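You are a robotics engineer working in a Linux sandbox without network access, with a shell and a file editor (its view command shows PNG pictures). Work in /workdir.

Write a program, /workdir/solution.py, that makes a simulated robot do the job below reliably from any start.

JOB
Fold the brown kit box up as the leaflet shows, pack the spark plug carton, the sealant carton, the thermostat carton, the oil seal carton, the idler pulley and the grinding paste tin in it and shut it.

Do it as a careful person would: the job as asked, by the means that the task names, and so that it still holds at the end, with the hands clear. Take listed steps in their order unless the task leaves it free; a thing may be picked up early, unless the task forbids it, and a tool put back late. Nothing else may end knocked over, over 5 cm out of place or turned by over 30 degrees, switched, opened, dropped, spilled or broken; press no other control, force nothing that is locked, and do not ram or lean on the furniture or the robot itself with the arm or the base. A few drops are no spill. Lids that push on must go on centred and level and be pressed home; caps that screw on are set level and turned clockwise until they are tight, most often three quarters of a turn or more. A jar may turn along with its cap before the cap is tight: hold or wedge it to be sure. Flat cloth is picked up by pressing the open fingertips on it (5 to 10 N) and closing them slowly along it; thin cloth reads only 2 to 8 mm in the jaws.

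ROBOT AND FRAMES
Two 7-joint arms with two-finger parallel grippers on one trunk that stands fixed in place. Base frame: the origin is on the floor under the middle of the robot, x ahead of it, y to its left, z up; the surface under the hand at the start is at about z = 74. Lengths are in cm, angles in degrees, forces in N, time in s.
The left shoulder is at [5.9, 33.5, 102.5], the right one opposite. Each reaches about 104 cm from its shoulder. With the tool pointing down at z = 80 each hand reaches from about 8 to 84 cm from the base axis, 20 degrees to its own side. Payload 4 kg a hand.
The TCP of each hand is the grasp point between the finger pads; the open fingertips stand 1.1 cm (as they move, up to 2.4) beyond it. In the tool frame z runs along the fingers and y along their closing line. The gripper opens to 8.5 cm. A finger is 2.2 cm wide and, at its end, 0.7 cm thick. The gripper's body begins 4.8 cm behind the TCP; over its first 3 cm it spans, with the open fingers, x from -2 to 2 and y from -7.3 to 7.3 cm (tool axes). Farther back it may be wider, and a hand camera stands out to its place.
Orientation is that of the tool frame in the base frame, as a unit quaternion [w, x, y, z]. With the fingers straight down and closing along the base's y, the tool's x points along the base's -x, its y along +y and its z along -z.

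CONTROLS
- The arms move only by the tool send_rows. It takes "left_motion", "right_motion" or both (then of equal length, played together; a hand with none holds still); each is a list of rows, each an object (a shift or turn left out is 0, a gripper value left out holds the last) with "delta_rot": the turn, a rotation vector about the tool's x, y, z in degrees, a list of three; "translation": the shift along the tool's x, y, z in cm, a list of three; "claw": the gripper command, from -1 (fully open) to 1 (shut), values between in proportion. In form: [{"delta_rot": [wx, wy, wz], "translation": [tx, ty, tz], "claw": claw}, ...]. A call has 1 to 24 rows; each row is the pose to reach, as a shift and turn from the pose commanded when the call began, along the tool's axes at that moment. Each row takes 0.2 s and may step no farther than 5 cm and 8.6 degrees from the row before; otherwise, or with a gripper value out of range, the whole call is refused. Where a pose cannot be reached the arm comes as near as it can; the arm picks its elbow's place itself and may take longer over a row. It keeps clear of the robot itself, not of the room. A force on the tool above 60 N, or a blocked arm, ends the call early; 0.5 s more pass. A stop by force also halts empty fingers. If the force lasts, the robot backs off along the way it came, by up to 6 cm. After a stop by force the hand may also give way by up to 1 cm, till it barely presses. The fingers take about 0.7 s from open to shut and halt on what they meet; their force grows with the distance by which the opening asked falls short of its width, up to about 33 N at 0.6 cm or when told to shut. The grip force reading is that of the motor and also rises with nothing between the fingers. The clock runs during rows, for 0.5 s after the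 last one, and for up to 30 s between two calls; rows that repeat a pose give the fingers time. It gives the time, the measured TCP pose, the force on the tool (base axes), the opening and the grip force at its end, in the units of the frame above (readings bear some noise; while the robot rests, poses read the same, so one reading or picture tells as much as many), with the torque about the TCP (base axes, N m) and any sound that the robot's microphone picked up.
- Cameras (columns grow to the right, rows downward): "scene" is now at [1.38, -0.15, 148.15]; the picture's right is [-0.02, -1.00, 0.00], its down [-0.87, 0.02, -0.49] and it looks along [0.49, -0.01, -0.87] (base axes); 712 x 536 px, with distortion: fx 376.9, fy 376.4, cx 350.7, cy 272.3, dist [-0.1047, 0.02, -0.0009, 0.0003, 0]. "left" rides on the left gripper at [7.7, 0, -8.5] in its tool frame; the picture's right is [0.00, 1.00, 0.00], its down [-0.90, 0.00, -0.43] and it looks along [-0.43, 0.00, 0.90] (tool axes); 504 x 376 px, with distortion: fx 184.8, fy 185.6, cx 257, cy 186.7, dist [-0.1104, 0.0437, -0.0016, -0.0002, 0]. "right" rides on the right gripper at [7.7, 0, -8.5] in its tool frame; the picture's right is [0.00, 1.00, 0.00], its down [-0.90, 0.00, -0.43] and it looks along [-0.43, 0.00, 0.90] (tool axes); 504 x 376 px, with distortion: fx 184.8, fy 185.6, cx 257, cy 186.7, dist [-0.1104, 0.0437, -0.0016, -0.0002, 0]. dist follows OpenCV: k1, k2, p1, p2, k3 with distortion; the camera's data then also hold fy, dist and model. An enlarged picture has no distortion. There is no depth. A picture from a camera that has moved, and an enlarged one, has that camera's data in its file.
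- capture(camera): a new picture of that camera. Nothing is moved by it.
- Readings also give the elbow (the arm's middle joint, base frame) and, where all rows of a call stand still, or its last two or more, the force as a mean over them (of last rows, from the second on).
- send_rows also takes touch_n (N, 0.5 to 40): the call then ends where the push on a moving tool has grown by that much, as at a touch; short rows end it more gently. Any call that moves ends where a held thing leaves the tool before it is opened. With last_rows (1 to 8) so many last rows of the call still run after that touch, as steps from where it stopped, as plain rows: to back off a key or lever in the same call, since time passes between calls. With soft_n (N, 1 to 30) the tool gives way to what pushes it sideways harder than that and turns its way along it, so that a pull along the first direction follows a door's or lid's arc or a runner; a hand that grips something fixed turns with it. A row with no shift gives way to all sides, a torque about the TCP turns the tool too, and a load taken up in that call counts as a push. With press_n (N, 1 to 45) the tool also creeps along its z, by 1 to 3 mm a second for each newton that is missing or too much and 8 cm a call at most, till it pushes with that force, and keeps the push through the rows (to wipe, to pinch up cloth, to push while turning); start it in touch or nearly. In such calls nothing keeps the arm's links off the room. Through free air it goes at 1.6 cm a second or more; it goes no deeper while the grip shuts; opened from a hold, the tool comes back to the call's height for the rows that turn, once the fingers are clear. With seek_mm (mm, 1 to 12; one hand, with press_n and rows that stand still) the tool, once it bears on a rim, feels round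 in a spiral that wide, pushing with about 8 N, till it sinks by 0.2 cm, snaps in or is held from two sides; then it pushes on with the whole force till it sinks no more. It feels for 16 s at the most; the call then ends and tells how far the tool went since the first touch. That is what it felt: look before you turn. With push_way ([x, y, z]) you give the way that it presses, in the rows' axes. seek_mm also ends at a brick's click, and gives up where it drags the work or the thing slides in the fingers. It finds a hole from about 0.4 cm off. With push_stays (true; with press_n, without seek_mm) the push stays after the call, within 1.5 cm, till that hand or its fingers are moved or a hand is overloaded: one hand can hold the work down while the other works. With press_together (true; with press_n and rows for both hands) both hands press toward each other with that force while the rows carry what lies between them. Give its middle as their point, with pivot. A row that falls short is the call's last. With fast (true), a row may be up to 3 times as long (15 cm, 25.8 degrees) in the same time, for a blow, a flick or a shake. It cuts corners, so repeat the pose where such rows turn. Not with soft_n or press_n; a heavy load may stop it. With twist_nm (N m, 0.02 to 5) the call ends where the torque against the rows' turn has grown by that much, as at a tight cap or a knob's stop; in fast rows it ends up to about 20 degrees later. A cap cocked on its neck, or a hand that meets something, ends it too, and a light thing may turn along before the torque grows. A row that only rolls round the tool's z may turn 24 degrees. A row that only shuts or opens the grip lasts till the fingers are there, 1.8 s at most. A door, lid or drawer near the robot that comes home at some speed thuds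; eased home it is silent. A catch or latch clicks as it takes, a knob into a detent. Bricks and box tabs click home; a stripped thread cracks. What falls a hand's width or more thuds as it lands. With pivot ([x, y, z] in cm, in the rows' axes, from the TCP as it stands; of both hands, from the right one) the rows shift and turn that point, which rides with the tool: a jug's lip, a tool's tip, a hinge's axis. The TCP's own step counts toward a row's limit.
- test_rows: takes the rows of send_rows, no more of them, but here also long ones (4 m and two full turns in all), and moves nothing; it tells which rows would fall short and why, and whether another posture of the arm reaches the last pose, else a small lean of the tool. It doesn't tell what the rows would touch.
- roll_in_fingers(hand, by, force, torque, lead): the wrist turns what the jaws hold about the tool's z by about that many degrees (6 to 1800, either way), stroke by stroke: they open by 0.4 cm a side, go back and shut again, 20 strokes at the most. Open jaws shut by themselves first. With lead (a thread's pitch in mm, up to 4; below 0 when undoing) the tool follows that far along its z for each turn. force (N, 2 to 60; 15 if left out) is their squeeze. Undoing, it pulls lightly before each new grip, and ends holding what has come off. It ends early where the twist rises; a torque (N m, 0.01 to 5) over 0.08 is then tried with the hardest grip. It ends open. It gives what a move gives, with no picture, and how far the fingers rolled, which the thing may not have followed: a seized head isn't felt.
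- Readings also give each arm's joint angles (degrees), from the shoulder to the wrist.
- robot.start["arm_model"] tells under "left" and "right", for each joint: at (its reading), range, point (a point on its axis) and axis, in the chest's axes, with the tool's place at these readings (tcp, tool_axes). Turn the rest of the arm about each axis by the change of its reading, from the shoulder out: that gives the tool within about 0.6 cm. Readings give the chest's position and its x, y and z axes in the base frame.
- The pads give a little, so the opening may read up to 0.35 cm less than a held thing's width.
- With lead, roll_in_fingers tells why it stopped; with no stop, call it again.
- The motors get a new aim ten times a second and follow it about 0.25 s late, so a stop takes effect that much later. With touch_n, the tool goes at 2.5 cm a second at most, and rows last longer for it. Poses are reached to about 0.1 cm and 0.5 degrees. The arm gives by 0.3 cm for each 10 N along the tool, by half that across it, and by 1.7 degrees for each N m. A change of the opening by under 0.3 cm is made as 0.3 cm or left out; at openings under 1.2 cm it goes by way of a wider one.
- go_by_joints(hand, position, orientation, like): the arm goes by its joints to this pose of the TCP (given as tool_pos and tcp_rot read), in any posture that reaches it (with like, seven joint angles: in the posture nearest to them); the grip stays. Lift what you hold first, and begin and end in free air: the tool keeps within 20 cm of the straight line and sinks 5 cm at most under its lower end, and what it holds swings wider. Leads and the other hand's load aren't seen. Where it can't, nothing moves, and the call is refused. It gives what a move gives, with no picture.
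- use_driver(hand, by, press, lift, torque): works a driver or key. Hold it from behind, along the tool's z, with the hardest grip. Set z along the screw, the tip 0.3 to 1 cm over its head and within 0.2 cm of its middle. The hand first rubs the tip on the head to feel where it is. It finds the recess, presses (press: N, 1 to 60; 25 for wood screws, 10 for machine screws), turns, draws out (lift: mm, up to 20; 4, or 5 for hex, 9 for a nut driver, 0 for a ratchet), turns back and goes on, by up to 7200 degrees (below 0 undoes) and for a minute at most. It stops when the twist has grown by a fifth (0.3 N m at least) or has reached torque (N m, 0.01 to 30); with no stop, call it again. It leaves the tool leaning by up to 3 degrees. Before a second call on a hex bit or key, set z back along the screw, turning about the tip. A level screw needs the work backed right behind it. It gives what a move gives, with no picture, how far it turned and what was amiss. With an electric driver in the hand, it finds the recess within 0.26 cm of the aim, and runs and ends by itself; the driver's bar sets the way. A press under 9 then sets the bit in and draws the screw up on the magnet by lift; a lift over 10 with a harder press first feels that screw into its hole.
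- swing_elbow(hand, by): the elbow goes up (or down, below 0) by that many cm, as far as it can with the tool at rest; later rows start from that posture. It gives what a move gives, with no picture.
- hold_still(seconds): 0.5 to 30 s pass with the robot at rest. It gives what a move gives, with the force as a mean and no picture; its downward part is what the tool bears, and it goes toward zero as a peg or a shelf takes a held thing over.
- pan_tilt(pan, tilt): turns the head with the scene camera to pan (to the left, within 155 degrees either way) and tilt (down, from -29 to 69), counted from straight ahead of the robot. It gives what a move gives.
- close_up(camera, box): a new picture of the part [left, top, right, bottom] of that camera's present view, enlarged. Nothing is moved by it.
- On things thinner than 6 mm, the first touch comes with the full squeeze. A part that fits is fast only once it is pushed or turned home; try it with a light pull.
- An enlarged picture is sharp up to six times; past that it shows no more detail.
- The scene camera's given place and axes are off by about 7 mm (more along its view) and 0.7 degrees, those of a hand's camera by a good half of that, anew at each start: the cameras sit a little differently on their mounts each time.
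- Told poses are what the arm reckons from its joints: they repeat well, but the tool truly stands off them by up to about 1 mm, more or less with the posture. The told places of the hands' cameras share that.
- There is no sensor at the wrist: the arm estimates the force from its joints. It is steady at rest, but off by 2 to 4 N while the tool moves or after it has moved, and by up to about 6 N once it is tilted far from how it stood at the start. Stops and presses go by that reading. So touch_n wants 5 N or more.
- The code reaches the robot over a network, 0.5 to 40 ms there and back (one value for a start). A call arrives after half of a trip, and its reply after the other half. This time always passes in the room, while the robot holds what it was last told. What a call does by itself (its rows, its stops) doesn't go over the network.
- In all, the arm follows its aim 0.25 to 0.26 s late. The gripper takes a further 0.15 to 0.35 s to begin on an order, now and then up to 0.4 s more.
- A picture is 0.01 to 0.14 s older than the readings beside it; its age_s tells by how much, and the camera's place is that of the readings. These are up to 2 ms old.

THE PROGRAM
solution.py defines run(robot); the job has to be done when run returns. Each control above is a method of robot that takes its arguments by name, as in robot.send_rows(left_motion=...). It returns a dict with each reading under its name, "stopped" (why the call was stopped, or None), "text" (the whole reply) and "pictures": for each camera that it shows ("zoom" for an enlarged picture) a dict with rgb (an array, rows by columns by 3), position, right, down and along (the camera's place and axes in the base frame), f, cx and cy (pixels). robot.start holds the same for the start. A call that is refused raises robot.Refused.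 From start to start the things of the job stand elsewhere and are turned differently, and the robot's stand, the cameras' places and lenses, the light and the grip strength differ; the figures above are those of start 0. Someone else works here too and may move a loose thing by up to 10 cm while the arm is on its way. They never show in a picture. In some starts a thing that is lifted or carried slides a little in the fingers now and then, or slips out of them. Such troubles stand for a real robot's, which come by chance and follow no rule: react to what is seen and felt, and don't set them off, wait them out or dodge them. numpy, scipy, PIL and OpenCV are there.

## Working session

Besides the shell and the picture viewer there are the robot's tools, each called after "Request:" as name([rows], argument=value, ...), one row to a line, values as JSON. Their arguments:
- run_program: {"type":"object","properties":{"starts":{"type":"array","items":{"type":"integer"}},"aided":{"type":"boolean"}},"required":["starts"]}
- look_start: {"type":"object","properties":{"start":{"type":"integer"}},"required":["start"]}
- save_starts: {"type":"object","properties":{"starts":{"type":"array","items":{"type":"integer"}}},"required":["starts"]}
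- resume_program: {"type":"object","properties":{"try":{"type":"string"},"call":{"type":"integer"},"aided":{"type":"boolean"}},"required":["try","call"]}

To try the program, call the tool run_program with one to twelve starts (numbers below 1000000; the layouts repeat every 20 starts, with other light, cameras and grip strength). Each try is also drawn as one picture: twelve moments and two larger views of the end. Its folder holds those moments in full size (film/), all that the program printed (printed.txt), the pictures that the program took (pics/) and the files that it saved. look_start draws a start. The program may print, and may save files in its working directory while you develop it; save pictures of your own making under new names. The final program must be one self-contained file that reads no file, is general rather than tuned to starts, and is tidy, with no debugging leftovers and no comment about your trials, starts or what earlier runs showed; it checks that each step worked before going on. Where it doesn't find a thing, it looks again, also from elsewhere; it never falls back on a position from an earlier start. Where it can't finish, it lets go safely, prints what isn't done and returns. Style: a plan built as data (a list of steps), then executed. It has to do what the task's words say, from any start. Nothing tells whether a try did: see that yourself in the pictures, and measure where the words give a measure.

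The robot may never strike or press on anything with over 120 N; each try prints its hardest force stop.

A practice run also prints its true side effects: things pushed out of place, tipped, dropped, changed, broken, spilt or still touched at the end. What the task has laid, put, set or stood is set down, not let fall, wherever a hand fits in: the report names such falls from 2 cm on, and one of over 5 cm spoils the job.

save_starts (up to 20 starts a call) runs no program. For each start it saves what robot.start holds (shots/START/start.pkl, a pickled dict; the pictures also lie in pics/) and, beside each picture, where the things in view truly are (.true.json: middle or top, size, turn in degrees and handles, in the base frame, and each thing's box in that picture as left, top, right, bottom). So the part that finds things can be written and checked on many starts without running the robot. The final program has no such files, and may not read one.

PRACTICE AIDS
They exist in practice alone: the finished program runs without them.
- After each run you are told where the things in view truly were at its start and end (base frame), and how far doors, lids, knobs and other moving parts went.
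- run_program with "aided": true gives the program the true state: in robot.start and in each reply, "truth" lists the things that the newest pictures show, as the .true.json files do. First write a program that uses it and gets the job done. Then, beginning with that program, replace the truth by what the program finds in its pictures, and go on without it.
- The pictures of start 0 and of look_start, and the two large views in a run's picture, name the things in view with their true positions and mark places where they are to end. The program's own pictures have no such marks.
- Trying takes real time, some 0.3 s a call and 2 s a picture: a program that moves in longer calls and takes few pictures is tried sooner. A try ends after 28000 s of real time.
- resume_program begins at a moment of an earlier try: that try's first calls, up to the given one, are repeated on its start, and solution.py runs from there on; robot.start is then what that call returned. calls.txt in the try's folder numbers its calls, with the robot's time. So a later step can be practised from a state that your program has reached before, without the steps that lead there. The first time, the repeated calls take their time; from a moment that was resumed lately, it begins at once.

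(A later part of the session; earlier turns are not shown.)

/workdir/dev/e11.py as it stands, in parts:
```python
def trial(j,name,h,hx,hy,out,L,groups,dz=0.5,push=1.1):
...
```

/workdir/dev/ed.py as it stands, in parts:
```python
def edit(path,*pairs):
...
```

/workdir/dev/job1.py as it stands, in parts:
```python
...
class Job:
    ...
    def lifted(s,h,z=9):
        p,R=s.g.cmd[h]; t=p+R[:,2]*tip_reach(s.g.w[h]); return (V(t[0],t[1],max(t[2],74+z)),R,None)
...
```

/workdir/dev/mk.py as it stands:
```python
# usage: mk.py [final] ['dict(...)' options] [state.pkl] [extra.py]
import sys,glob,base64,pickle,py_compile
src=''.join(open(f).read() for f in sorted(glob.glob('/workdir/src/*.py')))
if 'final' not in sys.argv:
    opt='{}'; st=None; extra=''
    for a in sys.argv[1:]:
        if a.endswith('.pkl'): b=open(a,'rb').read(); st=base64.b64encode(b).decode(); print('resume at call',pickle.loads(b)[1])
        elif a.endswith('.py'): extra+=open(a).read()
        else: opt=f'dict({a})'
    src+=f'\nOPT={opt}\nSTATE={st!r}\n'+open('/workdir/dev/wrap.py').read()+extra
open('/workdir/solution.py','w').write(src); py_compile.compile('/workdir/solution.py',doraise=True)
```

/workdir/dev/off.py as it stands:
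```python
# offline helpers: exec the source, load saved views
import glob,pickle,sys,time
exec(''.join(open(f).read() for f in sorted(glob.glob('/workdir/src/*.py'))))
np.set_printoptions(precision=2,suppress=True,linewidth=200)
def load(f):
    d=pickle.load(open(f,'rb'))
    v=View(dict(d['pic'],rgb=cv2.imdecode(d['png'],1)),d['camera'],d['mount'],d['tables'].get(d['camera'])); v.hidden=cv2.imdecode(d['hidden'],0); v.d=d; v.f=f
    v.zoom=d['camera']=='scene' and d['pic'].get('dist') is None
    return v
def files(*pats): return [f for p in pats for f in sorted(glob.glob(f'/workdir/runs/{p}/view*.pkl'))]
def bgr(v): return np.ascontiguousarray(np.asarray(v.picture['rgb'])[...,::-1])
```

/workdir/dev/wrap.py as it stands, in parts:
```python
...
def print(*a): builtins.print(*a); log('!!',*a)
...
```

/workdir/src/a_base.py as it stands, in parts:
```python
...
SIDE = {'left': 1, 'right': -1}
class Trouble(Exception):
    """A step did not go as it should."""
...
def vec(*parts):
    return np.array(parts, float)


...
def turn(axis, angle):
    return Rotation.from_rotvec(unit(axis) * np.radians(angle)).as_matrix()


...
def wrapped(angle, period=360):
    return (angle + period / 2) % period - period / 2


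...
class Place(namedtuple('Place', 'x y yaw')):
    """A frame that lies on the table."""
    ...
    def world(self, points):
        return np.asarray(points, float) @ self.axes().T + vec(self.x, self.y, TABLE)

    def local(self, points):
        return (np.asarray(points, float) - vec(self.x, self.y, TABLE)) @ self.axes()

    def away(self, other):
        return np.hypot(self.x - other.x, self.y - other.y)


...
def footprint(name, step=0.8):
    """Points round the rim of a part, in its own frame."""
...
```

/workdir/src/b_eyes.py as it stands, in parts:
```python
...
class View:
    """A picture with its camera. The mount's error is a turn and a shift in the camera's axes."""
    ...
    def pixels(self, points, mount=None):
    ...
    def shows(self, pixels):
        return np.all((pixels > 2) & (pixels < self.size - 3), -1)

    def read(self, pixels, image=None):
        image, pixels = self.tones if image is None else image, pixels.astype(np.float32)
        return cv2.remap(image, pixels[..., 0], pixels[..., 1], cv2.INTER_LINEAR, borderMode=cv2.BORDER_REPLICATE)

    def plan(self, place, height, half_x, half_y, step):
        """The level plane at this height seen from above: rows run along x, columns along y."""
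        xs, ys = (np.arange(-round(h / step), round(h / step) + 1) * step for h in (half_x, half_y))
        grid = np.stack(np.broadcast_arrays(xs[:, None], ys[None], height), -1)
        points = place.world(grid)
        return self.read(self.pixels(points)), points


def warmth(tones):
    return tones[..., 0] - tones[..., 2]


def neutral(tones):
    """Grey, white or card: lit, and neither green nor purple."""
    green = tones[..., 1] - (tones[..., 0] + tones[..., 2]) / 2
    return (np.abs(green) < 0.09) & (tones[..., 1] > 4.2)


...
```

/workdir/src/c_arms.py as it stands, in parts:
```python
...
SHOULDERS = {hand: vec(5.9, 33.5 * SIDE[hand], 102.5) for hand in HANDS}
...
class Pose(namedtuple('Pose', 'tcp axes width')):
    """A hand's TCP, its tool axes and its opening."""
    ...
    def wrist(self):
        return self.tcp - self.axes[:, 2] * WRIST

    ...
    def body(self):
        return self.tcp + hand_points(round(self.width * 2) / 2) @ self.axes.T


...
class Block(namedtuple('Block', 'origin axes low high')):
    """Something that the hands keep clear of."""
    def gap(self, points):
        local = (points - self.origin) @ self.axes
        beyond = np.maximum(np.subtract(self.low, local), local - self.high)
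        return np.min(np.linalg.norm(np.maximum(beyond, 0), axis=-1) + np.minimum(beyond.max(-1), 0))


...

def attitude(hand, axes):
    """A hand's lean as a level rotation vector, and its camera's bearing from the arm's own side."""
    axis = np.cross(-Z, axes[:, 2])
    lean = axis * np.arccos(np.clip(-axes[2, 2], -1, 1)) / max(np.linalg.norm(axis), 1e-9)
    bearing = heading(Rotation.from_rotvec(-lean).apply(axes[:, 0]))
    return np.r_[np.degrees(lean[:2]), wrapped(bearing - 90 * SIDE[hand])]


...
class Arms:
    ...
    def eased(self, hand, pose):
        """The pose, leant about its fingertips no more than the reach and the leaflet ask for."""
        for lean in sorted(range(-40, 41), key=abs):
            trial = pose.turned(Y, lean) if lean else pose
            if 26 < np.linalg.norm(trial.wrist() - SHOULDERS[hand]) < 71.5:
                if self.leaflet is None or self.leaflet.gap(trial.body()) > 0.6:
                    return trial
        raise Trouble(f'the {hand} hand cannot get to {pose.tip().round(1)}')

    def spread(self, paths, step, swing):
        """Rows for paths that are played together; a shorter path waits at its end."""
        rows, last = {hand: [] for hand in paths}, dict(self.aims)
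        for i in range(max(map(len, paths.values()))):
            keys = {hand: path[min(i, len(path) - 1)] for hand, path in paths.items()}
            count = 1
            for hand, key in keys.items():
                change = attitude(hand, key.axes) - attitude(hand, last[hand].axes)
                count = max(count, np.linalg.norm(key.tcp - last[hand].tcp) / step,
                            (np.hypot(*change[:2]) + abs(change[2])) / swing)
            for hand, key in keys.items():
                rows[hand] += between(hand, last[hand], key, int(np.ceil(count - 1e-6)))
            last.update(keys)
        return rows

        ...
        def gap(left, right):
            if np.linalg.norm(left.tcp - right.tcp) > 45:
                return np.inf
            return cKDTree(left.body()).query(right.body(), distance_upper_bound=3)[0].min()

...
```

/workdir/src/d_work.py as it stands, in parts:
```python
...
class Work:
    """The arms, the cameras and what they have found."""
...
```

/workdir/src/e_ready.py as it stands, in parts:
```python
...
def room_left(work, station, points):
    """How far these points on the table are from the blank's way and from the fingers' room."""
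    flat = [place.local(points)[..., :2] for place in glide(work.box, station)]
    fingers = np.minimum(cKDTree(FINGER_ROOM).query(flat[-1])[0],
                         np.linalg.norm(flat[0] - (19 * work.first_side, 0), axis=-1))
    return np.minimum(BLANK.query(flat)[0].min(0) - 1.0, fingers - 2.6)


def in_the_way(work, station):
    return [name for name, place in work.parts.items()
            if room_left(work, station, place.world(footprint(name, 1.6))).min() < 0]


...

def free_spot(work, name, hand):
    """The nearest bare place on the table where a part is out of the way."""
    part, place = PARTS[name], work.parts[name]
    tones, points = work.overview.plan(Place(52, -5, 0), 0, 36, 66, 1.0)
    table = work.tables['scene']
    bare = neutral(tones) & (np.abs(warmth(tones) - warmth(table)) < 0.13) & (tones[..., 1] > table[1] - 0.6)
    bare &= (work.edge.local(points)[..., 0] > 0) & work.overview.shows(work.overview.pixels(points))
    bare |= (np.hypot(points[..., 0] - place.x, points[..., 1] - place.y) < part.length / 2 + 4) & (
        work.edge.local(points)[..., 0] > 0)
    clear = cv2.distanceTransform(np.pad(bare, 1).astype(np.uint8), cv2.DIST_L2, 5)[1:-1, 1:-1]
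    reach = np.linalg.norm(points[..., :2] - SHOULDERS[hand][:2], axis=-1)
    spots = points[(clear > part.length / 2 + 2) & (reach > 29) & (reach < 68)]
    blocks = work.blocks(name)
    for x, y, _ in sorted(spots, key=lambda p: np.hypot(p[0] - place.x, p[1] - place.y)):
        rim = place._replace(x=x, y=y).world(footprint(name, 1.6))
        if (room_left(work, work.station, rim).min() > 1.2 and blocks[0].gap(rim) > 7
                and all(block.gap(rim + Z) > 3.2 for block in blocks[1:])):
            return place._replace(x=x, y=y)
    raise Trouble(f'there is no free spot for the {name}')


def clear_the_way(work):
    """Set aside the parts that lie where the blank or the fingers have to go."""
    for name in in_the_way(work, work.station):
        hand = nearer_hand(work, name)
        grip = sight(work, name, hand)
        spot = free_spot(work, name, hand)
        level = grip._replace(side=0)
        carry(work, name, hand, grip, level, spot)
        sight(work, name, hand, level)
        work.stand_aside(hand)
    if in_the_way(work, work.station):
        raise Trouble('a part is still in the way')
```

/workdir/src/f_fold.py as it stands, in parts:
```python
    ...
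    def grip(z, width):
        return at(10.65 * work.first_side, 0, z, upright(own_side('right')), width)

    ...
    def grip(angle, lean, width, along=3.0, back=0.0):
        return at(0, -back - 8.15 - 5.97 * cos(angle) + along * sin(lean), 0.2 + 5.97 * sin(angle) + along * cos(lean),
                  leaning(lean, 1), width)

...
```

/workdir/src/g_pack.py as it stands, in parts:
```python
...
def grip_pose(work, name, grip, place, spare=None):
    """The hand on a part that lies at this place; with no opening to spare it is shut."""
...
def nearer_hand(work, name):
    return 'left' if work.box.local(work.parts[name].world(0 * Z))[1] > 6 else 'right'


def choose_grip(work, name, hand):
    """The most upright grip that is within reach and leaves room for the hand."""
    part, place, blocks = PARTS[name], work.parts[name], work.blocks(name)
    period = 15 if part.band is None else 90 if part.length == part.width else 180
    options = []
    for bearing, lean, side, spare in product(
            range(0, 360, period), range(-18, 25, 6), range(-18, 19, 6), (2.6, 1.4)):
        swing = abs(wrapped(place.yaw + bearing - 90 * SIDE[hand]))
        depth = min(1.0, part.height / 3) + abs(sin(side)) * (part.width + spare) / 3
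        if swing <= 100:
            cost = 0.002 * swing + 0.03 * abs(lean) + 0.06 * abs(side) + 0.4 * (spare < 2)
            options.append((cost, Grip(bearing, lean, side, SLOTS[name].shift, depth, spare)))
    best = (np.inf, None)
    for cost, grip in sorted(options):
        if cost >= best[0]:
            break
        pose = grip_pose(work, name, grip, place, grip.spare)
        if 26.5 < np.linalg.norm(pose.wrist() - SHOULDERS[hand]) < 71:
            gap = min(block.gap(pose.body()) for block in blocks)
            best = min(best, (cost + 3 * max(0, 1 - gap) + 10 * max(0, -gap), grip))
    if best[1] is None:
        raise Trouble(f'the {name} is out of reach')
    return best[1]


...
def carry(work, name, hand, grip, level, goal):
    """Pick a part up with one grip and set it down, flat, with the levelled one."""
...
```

```bash
cd /workdir; cat dev/wrap.py; ls runs | tail -30; ls runs/065_start139; cat dev/t4.py; ls dev
```

```text
# ======================= development wrapper
import pickle, builtins, base64, time as _time
np.set_printoptions(precision=2, suppress=True, linewidth=220)
_log=open('log.txt','w'); _jl=open('joints.txt','w'); _st={'n':0,'truth':{},'k':0,'step':''}
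def log(*a): _log.write(' '.join(str(np.round(x,2)) if isinstance(x,(float,np.floating)) else str(x) for x in a)+'\n'); _log.flush()
def print(*a): builtins.print(*a); log('!!',*a)
TN={'near wall':'left side','far wall':'right side','near wing':'left lid wing','far wing':'right lid wing','flap':'lid flap'}
def tname(n): return 'brown kit box '+TN.get(n,n.replace('near','left').replace('far','right'))
def tangles(): return {n:_st['truth'][tname(n)]['now'] for n in PANELS if tname(n) in _st['truth']}
def short(): return ' '.join(f"{''.join(w[0] for w in n.split()) if ' ' in n and 'wing' not in n else n.replace('near ','n').replace('far ','f') if 'wing' in n else n}={v:.0f}" if n!='front wall' else f'FW={v:.0f}' for n,v in tangles().items() if abs(v)>1.5 and n in _st['seen'])
def tbox():
    b=_st['truth'].get('brown kit box')
    if not b: return None
    ys=[]
    for n in('near wall','far wall','front wall','back wall'):
        t=_st['truth'].get(tname(n))
        if t and n in _st['seen']: ys.append(b['yaw']+wrapped(heading(t['axis'])-b['yaw'],90))
    return Place(*b['centre'][:2],float(np.mean(ys+[b['yaw']])))
_call=Arms.call
def _c(self,control,**k):
    r=_call(self,control,**k); _st['n']+=1
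    if r.get('truth'):
        _st['truth'].update({t['name']:t for t in r['truth']}); names={t['name'] for t in r['truth']}; _st['seen']={n for n in PANELS if tname(n) in names}; _st['names']=names
    h=re.findall(r'heard:.*',r['text'])
    if control=='send_rows' and (OPT.get('verbose') and any(v in _st['step'] for v in OPT['verbose']) or r['stopped'] or h):
        w=_st['work']; B=w.box or Place(0,0,0)
        log('   ',_st['n'],f"{r['clock']:.0f}s",short() if _st['truth'] else '',*[f"|{x[0]} tip{B.local(self.measured(x).tip()).round(1)} F{(self.force(x)@B.axes()).round()} w{self.measured(x).width:.2f}" for x in HANDS if x+'_motion' in k],*h,(r['stopped'] or '')[:90])
    if control=='send_rows' and r.get('truth'):
        for x,(name,_) in _st['work'].carried.items():
            t=[t for t in r['truth'] if t['name']==name]; P=self.measured(x)
            if t and x+'_motion' in k: log('      held',_st['n'],((t[0]['centre']-P.tip())@P.axes).round(1),'yaw',round(wrapped(t[0]['yaw']-heading(P.axes[:,0]),90)),'tilt',t[0]['tilt'],f'w{P.width:.2f}',self.force(x).round())
    if control in('send_rows','go_by_joints'):
        _jl.write(f"{_st['n']} {_st['step'][-16:]} "+' | '.join(f"{np.round(r[x+'_joint angles']).astype(int)} tip{self.measured(x).tip().round().astype(int)} att{attitude(x,self.measured(x).axes).round().astype(int)}" if x+'_motion' in k or k.get('hand')==x else '' for x in HANDS)+'\n'); _jl.flush()
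    if control=='send_rows' and re.search('short|reach',r['text']): log('    TEXT',[l for l in r['text'].split('\n') if re.search('short|reach',l)],self.now['left_joint angles'],self.now['right_joint angles'])
    if control=='send_rows':
        for x in HANDS:
            q=np.abs(r[x+'_joint angles']); m=(vec(175,126,175,145,175,117,175)-q); _st['jm']=min(_st.get('jm',(99,'')),(round(m.min()),f'{x[0]}{m.argmin()+1}'))
            _st['fm']=max(_st.get('fm',0),np.linalg.norm(r[x+'_ft_force']))
    return r
Arms.call=_c
_view=Work.view
def _v(self,camera,around=None):
    v=_view(self,camera,around); _st['k']+=1; v.k=_st['k']
    if OPT.get('save',1):
        pic={k:x for k,x in v.picture.items() if k!='rgb'}
        pickle.dump(dict(pic=pic,png=cv2.imencode('.png',np.asarray(v.picture['rgb']))[1],hidden=cv2.imencode('.png',v.hidden)[1],camera=camera,mount=v.mount,step=_st['step'],box=self.box and tuple(self.box),angles=dict(self.angles),loose=set(self.loose),
          parts={k:tuple(p) for k,p in self.parts.items()},tables=self.tables,tbox=_st['truth'] and tbox() and tuple(tbox()),tangles=tangles(),truth={k:t for k,t in _st['truth'].items() if k in _st.get('names',())},edge=self.edge and tuple(self.edge),leaflet=self.leaflet and tuple(self.leaflet),n=_st['n']),open(f'view{v.k:03}.pkl','wb'))
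    return v
Work.view=_v
_fit=fit_box
def fit_box(*a,**k):
    r=_fit(*a,**k); _st['agree']=r[1]; return r
def moved():
    for n in PARTS:
        t=_st['truth'].get(n)
        if t:
            old=_st.setdefault('pp',{}).get(n); _st['pp'][n]=t['centre']
            if old and n not in _st['step'] and not in_box(_st['work'],Place(*t['centre'][:2],0)) and np.linalg.norm(np.subtract(old,t['centre']))>0.7: log('    MOVED',n,old,t['centre'])
_look=Work.look
def _l(self):
    before=self.box; v=_look(self); t=_st['truth'] and tbox()
    log('    look',v.k,f"agree {_st['agree']:.2f} moved",vec(*self.box)-before,*(['err',vec(*self.box)-t] if t else []))
    if OPT.get('true_box'): self.box=t
    moved()
    return v
Work.look=_l
_hinge=Work.hinge
def _h(self,name):
    m=_hinge(self,name); t=tangles().get(name)
    log('    hinge',_st['k']-1,name,'true',t,'seen',m,'|',short() if t is not None else '')
    return t if OPT.get('true_hinges') else m
Work.hinge=_h
_spot=spot_part
def spot_part(work,view,name,near,span,*a):
    t=_st['truth'].get(name); ok=None
    if not OPT.get('true_parts'): ok=_spot(work,view,name,near,span,*a)
    else:
        if t: work.parts[name]=Place(*t['centre'][:2],t['yaw'])
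        ok=bool(t)
    p=work.parts.get(name); B=work.box
    log('    part',view.k,name[:7],ok,f"score {_st.get('score',0):.2f}",*(['at',(B.local(p.world(0*Z))[:2] if in_box(work,p) else vec(p.x,p.y)).round(1)] if p else []),*(['err',vec(p.x-t['centre'][0],p.y-t['centre'][1],wrapped(p.yaw-t['yaw'],90) if PARTS[name].band else 0).round(1),f"z{t['centre'][2]-74:.1f} tilt",t['tilt']] if t and p else []))
    return ok
_fp=find_part
def find_part(*a,**k):
    r=_fp(*a,**k); _st['score']=r[0]; return r
_send=Arms.send
def _s(self,rows,options):
    w=_st['work']
    for hand,(name,_) in w.carried.items():
        ys=OPT.get('slip',{}).get(name[:3])
        if ys and hand in rows and len(rows[hand])>5 and not options:
            y=[w.box.local(p.tip())[1] for p in rows[hand]]; k=int(np.argmin(np.abs(np.array(y)-ys[0])))
            if abs(y[k]-ys[0])<3:
                log('    INJECT',name,w.box.local(rows[hand][k].tip())); ys.pop(0)
                rows={hand:[p.opened(PARTS[name].width+1.2) if k<=i<k+3 else p for i,p in enumerate(rows[hand]+rows[hand][-1:]*min(4,24-len(rows[hand])))]}
                _send(self,rows,options); return 'the held thing left the tool (injected)'
    return _send(self,rows,options)
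Arms.send=_s
def _pack_state(w):
    d={k:v for k,v in w.__dict__.items() if k not in('arms','overview','parts','carried','vacant')}
    d={k:(('Place',tuple(v)) if isinstance(v,Place) else v) for k,v in d.items()}
    o=w.overview
    return dict(d=d,parts={k:tuple(p) for k,p in w.parts.items()},aims={h:tuple(p) for h,p in w.arms.aims.items()},leaflet=w.arms.leaflet and tuple(w.arms.leaflet),truth=_st['truth'],
       overview=o and (dict(o.picture,rgb=None),cv2.imencode('.jpg',np.asarray(o.picture['rgb']))[1],o.mount))
def run(robot):
    work=Work(robot); _st['work']=work; first=0; _st['seen']=set(PANELS)
    if robot.start.get('truth'): _st['truth'].update({t['name']:t for t in robot.start['truth']})
    if STATE:
        first,n,s=pickle.loads(base64.b64decode(STATE)); _st['n']=n
        for k,v in s['d'].items(): setattr(work,k,Place(*v[1]) if isinstance(v,tuple) and v[:1]==('Place',) else v)
        work.parts={k:Place(*p) for k,p in s['parts'].items()}; work.arms.aims={h:Pose(*p) for h,p in s['aims'].items()}; work.arms.leaflet=s['leaflet'] and Block(*s['leaflet'])
        if s['overview']: work.overview=View(dict(s['overview'][0],rgb=cv2.imdecode(s['overview'][1],1)),'scene',s['overview'][2])
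        if robot.start.get('truth'): _st['truth']={**s['truth'],**_st['truth']}
    for number,step in enumerate(PLAN):
        if number<first or number in OPT.get('skip',()): continue
        if number>OPT.get('last',99): break
        pickle.dump((number,_st['n'],_pack_state(work)),open(f'state{number:02}.pkl','wb')); _st['step']=step.name; _st.pop('jm',0); _st.pop('fm',0)
        log(f"#{number} {step.name} call {_st['n']} t={work.arms.now['clock']:.0f}")
        ok=attempt(work,step)
        if step.skill is find_blank and work.box: log('    mounts',*[v.round(2) for v in work.mounts.values()],*(['err',vec(*work.box)-tbox()] if _st['truth'] else []))
        if step.skill is choose_station: log('    box',vec(*work.box),'edge',vec(*work.edge),'leaflet',vec(*work.leaflet),'station',vec(*work.station),work.first_side)
        if _st.get('jm',(99,))[0]<8 or _st.get('fm',0)>40: log('    joint margin',_st.get('jm'),'force',_st.get('fm'))
        if not ok:
            print('Not done:', step.name); return
    log('END',work.arms.now['clock'],short() if _st['truth'] else '')
    if 'extra' in globals(): extra(work)
056_start8
057_start8
058_start0
058_start3
059_start100
059_start101
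059_start102
059_start105
060_start101
061_start101
062_start121
062_start122
062_start123
062_start124
062_start126
062_start127
063_start127
064_start123
065_start128
065_start129
065_start130
065_start131
065_start132
065_start133
065_start134
065_start135
065_start136
065_start137
065_start138
065_start139
calls.txt
film
film.png
joints.txt
log.txt
pics
printed.txt
solution.py
state00.pkl
state01.pkl
state02.pkl
state03.pkl
state04.pkl
view001.pkl
view002.pkl
view003.pkl
view004.pkl
view005.pkl
view006.pkl
view007.pkl
view008.pkl
view009.pkl
view010.pkl
view011.pkl
view012.pkl
view013.pkl
exec(open('/workdir/dev/off.py').read())
import json
R={n:[] for n in PARTS}; ok=lambda p: True
t0=time.time()
for n in range(20):
    s=pickle.load(open(f'/workdir/shots/{n}/start.pkl','rb')); T={t['name']:t for t in json.load(open(f'/workdir/shots/{n}/pics/000_scene.true.json'))['things']}
    v=View(s['pictures']['scene'],'scene',np.zeros(6)); out=[]
    for name in PARTS:
        sc,p=find_part(v,name,Place(58,-8,0),66,0,ok); t=T.get(name)
        e=t and np.hypot(p.x-t['centre'][0],p.y-t['centre'][1])
        sc2=t and find_part(v,name,Place(58,-8,0),66,0,lambda q: np.hypot(q[...,0]-t['centre'][0],q[...,1]-t['centre'][1])>9)
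        out.append(f"{name[:5]} {sc:.2f} "+(f"{e:4.1f} {wrapped(p.yaw-t['yaw']) if PARTS[name].band else 0:4.0f} [{sc2[0]:.2f}]" if t else ' not seen       '))
    print(n,' | '.join(out))
print(time.time()-t0)
arm_const.py
cond.py
dry.py
e1.py
e10.py
e11.py
e12.py
e13.py
e14.py
e15.py
e16.py
e17.py
e2.py
e3.py
e4.py
e5.py
e6.py
e7.py
e8.py
e9.py
ed.py
fake.py
home.py
job0.py
job1.py
lib.py
log.sh
mk.py
mk.sh
off.py
pack.py
pack2.py
pack3.py
show.py
t1.py
t2.py
t3.py
t4.py
t5.py
t5s.py
t6.py
t7.py
tops.py
tv.py
tv2.py
tv3.py
wrap.py
x_drop.py
```

```bash
cd /workdir; cat runs/065_start139/log.txt | cut -c1-200; cat dev/show.py; python3 dev/show.py runs/065_start139 /tmp/a.png 8
```

```text
#0 find the blank call 0 t=0
    mounts [-0.08  0.18 -0.52 -0.45  0.19  0.14] [-0.58  0.29 -0.2   0.01 -0.71 -0.1 ] [-0.45 -0.07 -0.08  0.47  1.05  1.3 ] err [0.01 0.11 0.44]
    joint margin (4, 'l7') force 2.55
#1 find the table edge and the leaflet call 14 t=35
#2 find the parts call 16 t=39
    look 9 agree 0.99 moved [-0.05 -0.02 -0.01] err [-0.04  0.09  0.44]
    part 8 spark p True score 0.71 at [71.5 24.5] err [-0.1 -0.   0. ] z1.2 tilt 0
    part 8 sealant True score 0.83 at [58.5 17.1] err [-0.  -0.1  0. ] z1.1 tilt 0
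    part 8 thermos True score 0.78 at [ 69.8 -53.2] err [ 0.3  0.4 -2. ] z1.4 tilt 0
    part 8 oil sea True score 0.77 at [ 46.9 -56.2] err [0.3 0.3 0. ] z0.9 tilt 0
    part 8 idler p True score 0.73 at [ 59.5 -52.5] err [0.2 0.3 0. ] z1.2 tilt 0
    part 8 grindin True score 0.76 at [47.3 26.1] err [-0.2 -0.2  0. ] z1.2 tilt 0
#3 choose where to fold call 19 t=41
    box [ 54.16 -25.61   7.37] edge [ 37.23 -27.37   0.5 ] leaflet [ 76.7  -29.14   1.5 ] station [ 51. -15.   3.] 1
#4 clear the way call 19 t=41
    part 10 sealant True score 0.83 at [58.3 17.1] err [-0.2 -0.1  1. ] z1.1 tilt 0
!! clear the way: there is no free spot for the sealant carton
    part 11 sealant True score 0.81 at [58.3 17.1] err [-0.2 -0.1  1. ] z1.1 tilt 0
!! clear the way: there is no free spot for the sealant carton
    part 12 sealant True score 0.81 at [58.3 17.1] err [-0.2 -0.1  1. ] z1.1 tilt 0
!! clear the way: there is no free spot for the sealant carton
    part 13 sealant True score 0.82 at [58.3 17.1] err [-0.2 -0.1  1. ] z1.1 tilt 0
!! clear the way: there is no free spot for the sealant carton
!! Not done: clear the way
# show.py run_dir out.png k1 k2 ... : montage of saved views
import sys,pickle,cv2,numpy as np
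d=sys.argv[1]; ims=[]
for k in sys.argv[3:]:
    dd=d
    if ':' in k: dd,k=k.split(':'); dd='runs/'+dd
    v=pickle.load(open(f'{dd}/view{int(k):03}.pkl','rb'))
    im=cv2.imdecode(v['png'],1)[...,::-1].copy()
    s=min(660/im.shape[1],500/im.shape[0]); im=cv2.resize(im,None,fx=s,fy=s,interpolation=cv2.INTER_AREA)
    c=np.zeros((500,660,3),np.uint8); c[:im.shape[0],:im.shape[1]]=im[:500,:660]
    cv2.putText(c,f"{k} {v['camera']} {v['step']}",(5,15),0,0.5,(0,255,255),1); ims.append(c)
n=3 if len(ims)>4 else 2
while len(ims)%n: ims.append(np.zeros_like(ims[0]))
cv2.imwrite(sys.argv[2],np.vstack([np.hstack(ims[i:i+n]) for i in range(0,len(ims),n)]))
```

View /tmp/a.png

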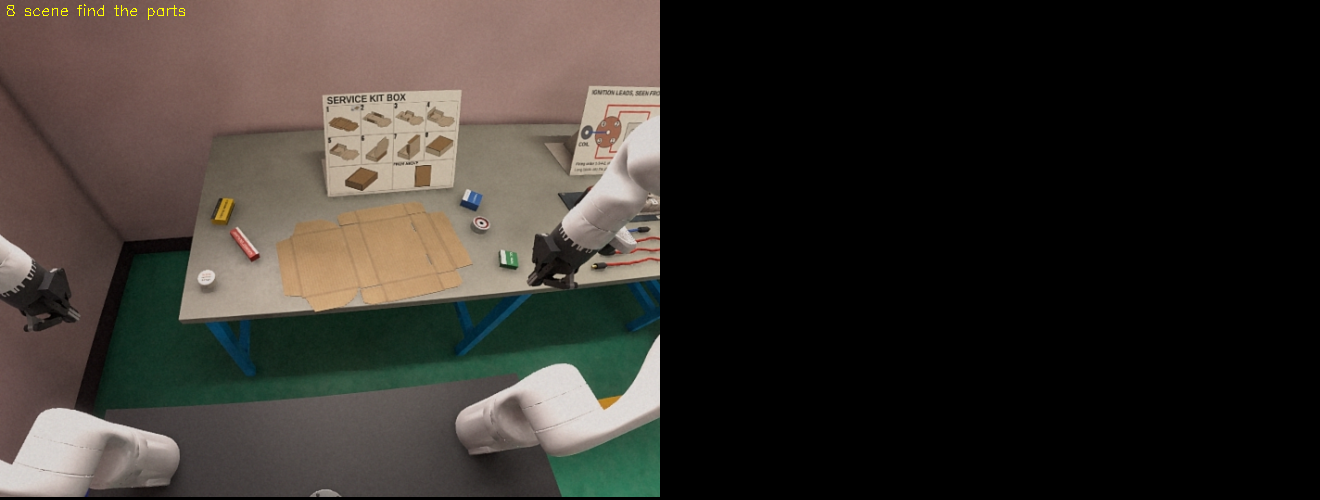

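```bash
cd /workdir; cat > /tmp/e.py <<'EOF'
exec(open('/workdir/dev/ed.py').read())
edit('src/e_ready.py',(('def free_spot(','def clear_the_way('),'''def free_table(work, name):
    """Points of the table, and which of them are bare and out of the way once this part is lifted."""
    tones, points = work.overview.plan(Place(52, -5, 0), 0, 36, 66, 1.0)
    table = work.tables['scene']
    bare = neutral(tones) & (np.abs(warmth(tones) - warmth(table)) < 0.13) & (tones[..., 1] > table[1] - 0.6)
    bare &= work.overview.shows(work.overview.pixels(points))
    bare |= cKDTree(work.parts[name].world(footprint(name))).query(points)[0] < 3
    bare &= work.edge.local(points)[..., 0] > 0
    bare = cv2.erode(bare.astype(np.uint8), np.ones((3, 3)), borderValue=0) > 0
    return points, bare & (room_left(work, work.station, points) > 0.8)


def free_spot(work, name, hand, grip):
    """The nearest free place for a part at which the hand has room to set it down."""
    place, outline, blocks = work.parts[name], footprint(name, 1.0), work.blocks(name)
    points, free = free_table(work, name)
    taken = cKDTree(points[~free])
    yaws = [yaw for yaw in place.yaw + np.arange(-90, 91, 15) if swing(hand, yaw + grip.bearing) <= 100]
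    spots = [Place(x, y, yaw) for yaw in yaws for x, y, _ in points[free][
        taken.query(points[free][:, None] + outline @ turn(Z, yaw).T)[0].min(1) > 0.75]]
    spots.sort(key=lambda spot: spot.away(place) + 0.08 * abs(spot.yaw - place.yaw))
    for room, spot in product((3.2, 1.5), spots):
        rim, pose = spot.world(outline), grip_pose(work, name, grip, spot, 2.6)
        if (in_reach(hand, pose) and blocks[0].gap(rim) > 3 + room
                and all(block.gap(rim + Z) > room and block.gap(pose.body()) > 1 for block in blocks)):
            return spot
    raise Trouble(f'there is no free spot for the {name}')


'''),
('''        spot = free_spot(work, name, hand)
        level = grip._replace(side=0)
        carry(work, name, hand, grip, level, spot)
''','''        level = grip._replace(side=0)
        carry(work, name, hand, grip, level, free_spot(work, name, hand, level))
'''))
edit('src/c_arms.py',('''def attitude(hand, axes):''','''def in_reach(hand, pose, margin=0.5):
    return 26 + margin < np.linalg.norm(pose.wrist() - SHOULDERS[hand]) < 71.5 - margin


def swing(hand, bearing):
    """How far a hand's camera has to swing from the arm's own side to this bearing."""
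    return abs(wrapped(bearing - 90 * SIDE[hand]))


def attitude(hand, axes):'''),
('''            if 26 < np.linalg.norm(trial.wrist() - SHOULDERS[hand]) < 71.5:
                if self.leaflet is None or self.leaflet.gap(trial.body()) > 0.6:
                    return trial
''','''            if in_reach(hand, trial, 0) and (self.leaflet is None or self.leaflet.gap(trial.body()) > 0.6):
                return trial
'''),
('def spread(self, paths, step, swing):','def spread(self, paths, step, angle):'),
('abs(change[2])) / swing)','abs(change[2])) / angle)'))
edit('src/g_pack.py',('''        swing = abs(wrapped(place.yaw + bearing - 90 * SIDE[hand]))
''','''        swung = swing(hand, place.yaw + bearing)
'''),('''        if swing <= 100:
            cost = 0.002 * swing +''','''        if swung <= 100:
            cost = 0.002 * swung +'''),
('''        if 26.5 < np.linalg.norm(pose.wrist() - SHOULDERS[hand]) < 71:''','''        if in_reach(hand, pose):'''))
EOF
python3 /tmp/e.py; cat dev/ed.py
cat > dev/t8.py <<'EOF'
# free spots on saved states (before clearing), also with a part moved at random
exec(open('/workdir/dev/off.py').read())
def restore(f):
    first,n,s=pickle.load(open(f,'rb'))
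    class R: start=pickle.load(open('/workdir/shots/0/start.pkl','rb'))
    work=Work(R)
    for k,v in s['d'].items(): setattr(work,k,Place(*v[1]) if isinstance(v,tuple) and v[:1]==('Place',) else v)
    work.parts={k:Place(*p) for k,p in s['parts'].items()}; work.arms.aims={h:Pose(*p) for h,p in s['aims'].items()}; work.arms.leaflet=s['leaflet'] and Block(*s['leaflet'])
    if s['overview']: work.overview=View(dict(s['overview'][0],rgb=cv2.imdecode(s['overview'][1],1)),'scene',s['overview'][2])
    return work
if __name__=='__main__':
  for d in sorted(glob.glob('/workdir/runs/06[25]_*')+glob.glob('/workdir/runs/059_start10[05]')):
    try: w=restore(d+'/state04.pkl')
    except Exception as e: print(d,e); continue
    out=[]
    for name in in_the_way(w,w.station):
        t0=time.time(); hand=nearer_hand(w,name); g=choose_grip(w,name,hand)._replace(side=0); p=w.parts[name]
        try: s=free_spot(w,name,hand,g); w.parts[name]=s; out.append(f'{name[:5]} {vec(*p).round()} -> {vec(*s).round()} {time.time()-t0:.1f}s')
        except Trouble as e: out.append(str(e))
    print(d[-8:],vec(*w.box).round(),vec(*w.station),*out)
EOF
python3 dev/t8.py
```

```text
def edit(path,*pairs):
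    path='/workdir/'+path; s=open(path).read()
    for x,y in pairs:
        if isinstance(x,tuple):
            a=s.index(x[0]); b=s.index(x[1],a) if x[1] else len(s); s=s[:a]+y+s[b:]
        else:
            assert s.count(x)==1,(s.count(x),x); s=s.replace(x,y)
    open(path,'w').write(s)
start100 [ 45.  -8. -21.] [42. -9. -3.]
start105 [ 50. -21. -12.] [ 51.5 -17.    3. ]
start121 [43. -9. 34.] [46.5 -9.   0. ] spark [ 35.  27. 107.] -> [ 34.  31. 107.] 0.7s seala [60. 20. 33.] -> [64. 25. 33.] 0.5s
start122 [ 43. -13.   6.] [ 41.5 -16.    3. ]
start123 [ 55. -22.  28.] [ 50. -10.   0.] spark [ 51.  21. 347.] -> [ 70.  20. 347.] 0.5s
start124 [ 53. -18. -25.] [ 51. -10.   0.] therm [ 37. -37.  74.] -> [ 38. -39.  74.] 0.5s grind [42.  8.  0.] -> [37. 22.  0.] 0.5s
start126 [ 57. -18.   8.] [ 55. -15.   0.]
start127 [56.  4. 35.] [50. -8.  0.] therm [ 50. -29.  65.] -> [ 56. -34.  65.] 0.6s
start128 [ 57.  -8. -12.] [55. -8. -3.]
start129 [ 58. -17.  15.] [ 53.5 -11.    0. ] spark [51. 21. -2.] -> [62. 26. -2.] 0.4s
start130 [44. -7.  7.] [43. -8.  0.] spark [ 35.  30. 171.] -> [ 35.  31. 171.] 0.5s
start131 [ 55. -14.  16.] [ 51.5 -14.    0. ]
start132 [47. -8. 18.] [ 44. -10.  -3.] idler [ 28. -22.   0.] -> [ 32. -43.   0.] 0.6s
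start133 [ 54. -10. -15.] [52.5 -9.   0. ] spark [ 34.  20. 151.] -> [ 34.  23. 151.] 0.5s
start134 [51. -9.  0.] [49.5 -7.   0. ] spark [46. 29. 51.] -> [58. 32. 21.] 0.5s
start135 [55. -6.  5.] [54.5 -6.   0. ]
start136 [ 64. -16.   5.] [ 55. -13.   0.]
start137 [ 57.  -3. -17.] [55. -5.  0.] spark [ 57.  34. 176.] -> [ 62.  36. 176.] 0.3s
start138 [ 59. -15.   4.] [ 54.5 -15.    0. ] spark [ 67.  23. 260.] -> [ 67.  25. 260.] 0.5s
start139 [ 54. -26.   7.] [ 51. -15.   3.] seala [58. 17. 33.] -> [ 62.  21. 108.] 0.3s
```

```bash
cd /workdir; python3 dev/mk.py final; wc -l solution.py
```

```text
1527 solution.py
```

Request:
run_program(starts=[159,154])

```text
start 159: the program ran to its end; ended at 672 s after 328 calls; force stops 0; side effects: none; picture: runs/066_start159/film.png
truly, at the start (base frame, cm): brown kit box middle [54.2, -25.7, 74.1], turned 7.0 degrees; spark plug carton middle [71.6, 24.5, 75.2], turned 169.0 degrees; brown kit box inside top [54.2, -25.5, 74.3], turned 7.0 degrees; sealant carton middle [58.5, 17.2, 75.1], turned 33.0 degrees; thermostat carton middle [69.5, -53.6, 75.4], turned 145.0 degrees; oil seal carton middle [46.6, -56.5, 74.9], turned 161.0 degrees; idler pulley middle [59.3, -52.8, 75.2], turned 126.0 degrees; grinding paste tin middle [47.5, 26.3, 75.2], turned 91.0 degrees; brown kit box lid flap middle [50.4, 5.1, 74.1], turned to 0.0 degrees (shut 90.0, open 0.0); brown kit box lid middle [51.6, -4.7, 74.1], turned to 0.0 degrees (shut 90.0, open 0.0); brown kit box left lid wing middle [39.4, -5.9, 74.1], turned to 0.0 degrees (shut 90.0, open 0.0); brown kit box inner wall middle [56.2, -42.3, 74.1], turned to -0.0 degrees (shut 90.0, open 0.0); brown kit box wall top middle [55.9, -39.4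, 74.1], turned to -0.0 degrees (shut 90.0, open 0.0); brown kit box left front ear middle [42.3, -38.0, 74.1], turned to -0.0 degrees (shut 90.0, open 0.0); brown kit box front wall middle [55.5, -36.4, 74.1], turned to -0.0 degrees (shut 90.0, open 0.0); brown kit box right lid wing middle [63.7, -2.9, 74.1], turned to 0.0 degrees (shut 90.0, open 0.0)
truly, at the end (base frame, cm): brown kit box middle [51.9, -14.6, 74.1], turned 3.0 degrees; brown kit box wall top middle [52.3, -22.4, 79.5], turned to 82.3 degrees (shut 90.0, open 0.0); brown kit box front wall middle [52.3, -22.8, 76.8], turned to 89.5 degrees (shut 90.0, open 0.0); brown kit box inner wall middle [52.3, -22.1, 76.9], turned to 96.9 degrees (shut 90.0, open 0.0); brown kit box lid flap middle [52.3, -21.6, 76.9], turned to 86.1 degrees (shut 90.0, open 0.0); brown kit box left front ear middle [44.6, -22.8, 76.8], turned to 89.6 degrees (shut 90.0, open 0.0); brown kit box lid middle [51.9, -13.9, 79.3], turned to 93.7 degrees (shut 90.0, open 0.0); brown kit box right lid wing middle [62.0, -13.6, 77.2], turned to 90.8 degrees (shut 90.0, open 0.0); brown kit box right side middle [62.6, -14.0, 76.8], turned to 89.5 degrees (shut 90.0, open 0.0); brown kit box left lid wing middle [41.7, -14.7, 77.2], turned to 90.6 degrees (shut 90.0, open 0.0); brown kit box left side middle [41.2, -15.2, 76.8], turned to 89.5 degrees (shut 90.0, open 0.0); brown kit box back wall middle [51.4, -6.3, 76.8], turned to 87.7 degrees (shut 90.0, open 0.0); brown kit box left back ear middle [43.7, -7.2, 76.8], turned to 89.5 degrees (shut 90.0, open 0.0); leaflet middle [85.6, -28.9, 87.3], turned -88.0 degrees
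truly, parts that move: brown kit box lid flap turns from 90 (shut) to 0 (open) degrees: 0 at the start, 0 to 116.6 on the way, 86.1 at the end; brown kit box lid turns from 90 (shut) to 0 (open) degrees: 0 at the start, -1.6 to 93.7 on the way, 93.7 at the end; brown kit box left lid wing turns from 90 (shut) to 0 (open) degrees: 0 at the start, 0 to 160.7 on the way, 90.6 at the end; brown kit box inner wall turns from 90 (shut) to 0 (open) degrees: -0 at the start, -0 to 127.2 on the way, 96.9 at the end; brown kit box wall top turns from 90 (shut) to 0 (open) degrees: -0 at the start, -0 to 82.5 on the way, 82.3 at the end; brown kit box left front ear turns from 90 (shut) to 0 (open) degrees: -0 at the start, -78.9 to 160.4 on the way, 89.6 at the end; brown kit box front wall turns from 90 (shut) to 0 (open) degrees: -0 at the start, -0.1 to 90.5 on the way, 89.5 at the end; brown kit box right lid wing turns from 90 (shut) to 0 (open) degrees: 0 at the start, 0 to 161.3 on the way, 90.8 at the end
find the blank: go_by_joints was refused: it found no way there; nothing moved
pack the thermostat carton: the thermostat carton is not in the fingers
pack the grinding paste tin: stopped in row 6 (left hand): the held thing left the tool; the commanded pose is now the measured one
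The box is folded, packed and shut.

start 154: the program ran to its end; ended at 639 s after 301 calls; force stops 0; side effects: none; picture: runs/066_start154/film.png
truly, at the start (base frame, cm): brown kit box middle [51.3, -8.8, 74.1], turned 0.0 degrees; spark plug carton middle [46.2, 29.3, 75.2], turned 51.0 degrees; brown kit box inside top [51.3, -8.7, 74.3], turned 0.0 degrees; sealant carton middle [78.3, 13.8, 75.1], turned -90.0 degrees; thermostat carton middle [51.9, -34.8, 75.4], turned 114.0 degrees; oil seal carton middle [50.4, -45.1, 74.9], turned -107.0 degrees; idler pulley middle [72.3, -51.9, 75.2], turned 116.0 degrees; grinding paste tin middle [73.8, 28.5, 75.2], turned -51.0 degrees; brown kit box inner wall middle [51.2, -25.6, 74.2], turned to 0.0 degrees (shut 90.0, open 0.0); brown kit box wall top middle [51.2, -22.7, 74.2], turned to 0.0 degrees (shut 90.0, open 0.0); brown kit box front wall middle [51.3, -19.7, 74.2], turned to 0.0 degrees (shut 90.0, open 0.0); brown kit box left front ear middle [38.0, -19.5, 74.1], turned to -0.0 degrees (shut 90.0, open 0.0); brown kit box right front ear middle [64.6, -19.7, 74.2], turned to -0.0 degrees (shut 90.0, open 0.0); brown kit box left side middle [38.0, -8.8, 74.1], turned to 0.0 degrees (shut 90.0, open 0.0); brown kit box right side middle [64.6, -8.9, 74.1], turned to 0.0 degrees (shut 90.0, open 0.0); brown kit box back wall middle [51.4, 2.0, 74.1], turned to -0.0 degrees (shut 90.0, open 0.0)
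truly, at the end (base frame, cm): brown kit box middle [50.8, -6.6, 74.1], turned 3.0 degrees; brown kit box wall top middle [51.2, -14.5, 79.5], turned to 84.0 degrees (shut 90.0, open 0.0); brown kit box front wall middle [51.2, -14.8, 76.8], turned to 89.5 degrees (shut 90.0, open 0.0); brown kit box inner wall middle [51.2, -14.1, 76.9], turned to 95.2 degrees (shut 90.0, open 0.0); brown kit box lid flap middle [51.1, -13.7, 76.9], turned to 86.3 degrees (shut 90.0, open 0.0); brown kit box left front ear middle [43.4, -14.9, 76.8], turned to 89.6 degrees (shut 90.0, open 0.0); brown kit box lid middle [50.7, -5.9, 79.3], turned to 93.5 degrees (shut 90.0, open 0.0); brown kit box left lid wing middle [40.6, -6.7, 77.2], turned to 89.7 degrees (shut 90.0, open 0.0); brown kit box right lid wing middle [60.9, -5.7, 77.2], turned to 91.0 degrees (shut 90.0, open 0.0); brown kit box left side middle [40.1, -7.2, 76.8], turned to 89.5 degrees (shut 90.0, open 0.0); brown kit box right side middle [61.4, -6.1, 76.8], turned to 89.5 degrees (shut 90.0, open 0.0); brown kit box back wall middle [50.4, 1.6, 76.8], turned to 87.8 degrees (shut 90.0, open 0.0); brown kit box left back ear middle [42.7, 0.8, 76.8], turned to 89.8 degrees (shut 90.0, open 0.0)
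truly, parts that move: brown kit box inner wall turns from 90 (shut) to 0 (open) degrees: 0 at the start, 0 to 133.2 on the way, 95.2 at the end; brown kit box wall top turns from 90 (shut) to 0 (open) degrees: 0 at the start, -1.3 to 84.2 on the way, 84 at the end; brown kit box front wall turns from 90 (shut) to 0 (open) degrees: 0 at the start, -0.1 to 90.5 on the way, 89.5 at the end; brown kit box left front ear turns from 90 (shut) to 0 (open) degrees: -0 at the start, -78.4 to 160.6 on the way, 89.6 at the end; brown kit box right front ear turns from 90 (shut) to 0 (open) degrees: -0 at the start, -76.1 to 159.6 on the way, 89.6 at the end; brown kit box left side turns from 90 (shut) to 0 (open) degrees: 0 at the start, 0 to 161.1 on the way, 89.5 at the end; brown kit box right side turns from 90 (shut) to 0 (open) degrees: 0 at the start, 0 to 160.4 on the way, 89.5 at the end; brown kit box back wall turns from 90 (shut) to 0 (open) degrees: -0 at the start, -0.1 to 87.8 on the way, 87.8 at the end
The box is folded, packed and shut.
```

View /workdir/runs/066_start159/film.png

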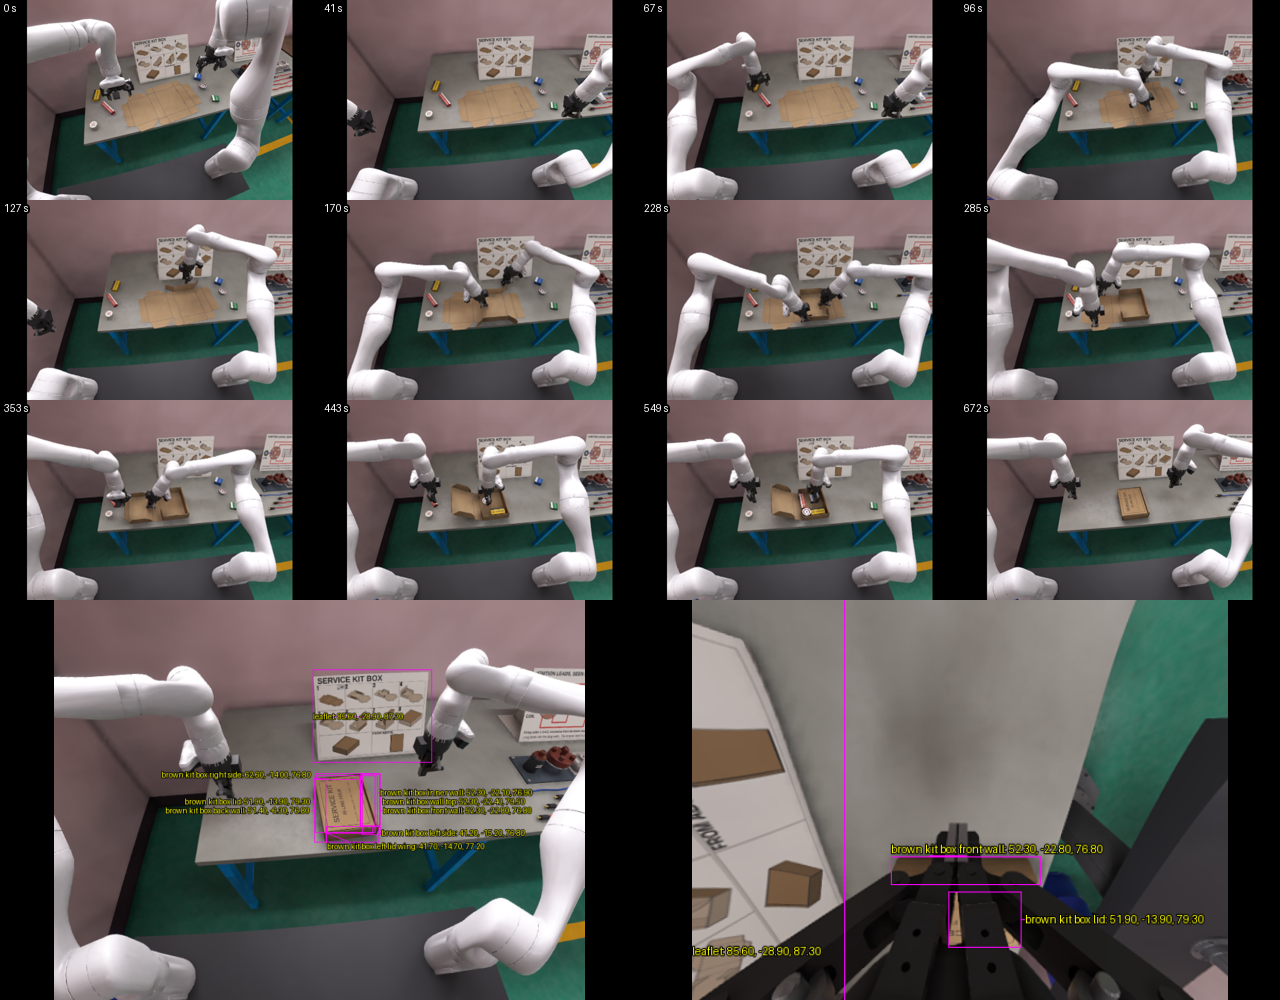

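```bash
cd /workdir; head -24 runs/066_start159/calls.txt | cut -c1-220; cp solution.py /workdir/dev/final_066.py
```

```text
1 2.3 s send_rows
2 5.2 s send_rows
3 17.3 s go_by_joints
4 18.6 s send_rows
5 19.9 s send_rows
6 20.8 s send_rows
7 38.4 s go_by_joints
8 39.5 s pan_tilt
9 41.1 s send_rows
10 41.1 s capture
11 41.9 s close_up
12 45.2 s send_rows
13 45.2 s capture
14 45.2 s capture
15 48.7 s send_rows
16 48.7 s capture
17 48.7 s capture
18 53.0 s send_rows
19 53.0 s capture
20 54.4 s send_rows
21 54.4 s capture
22 54.4 s close_up
23 67.2 s send_rows
24 67.2 s capture
```

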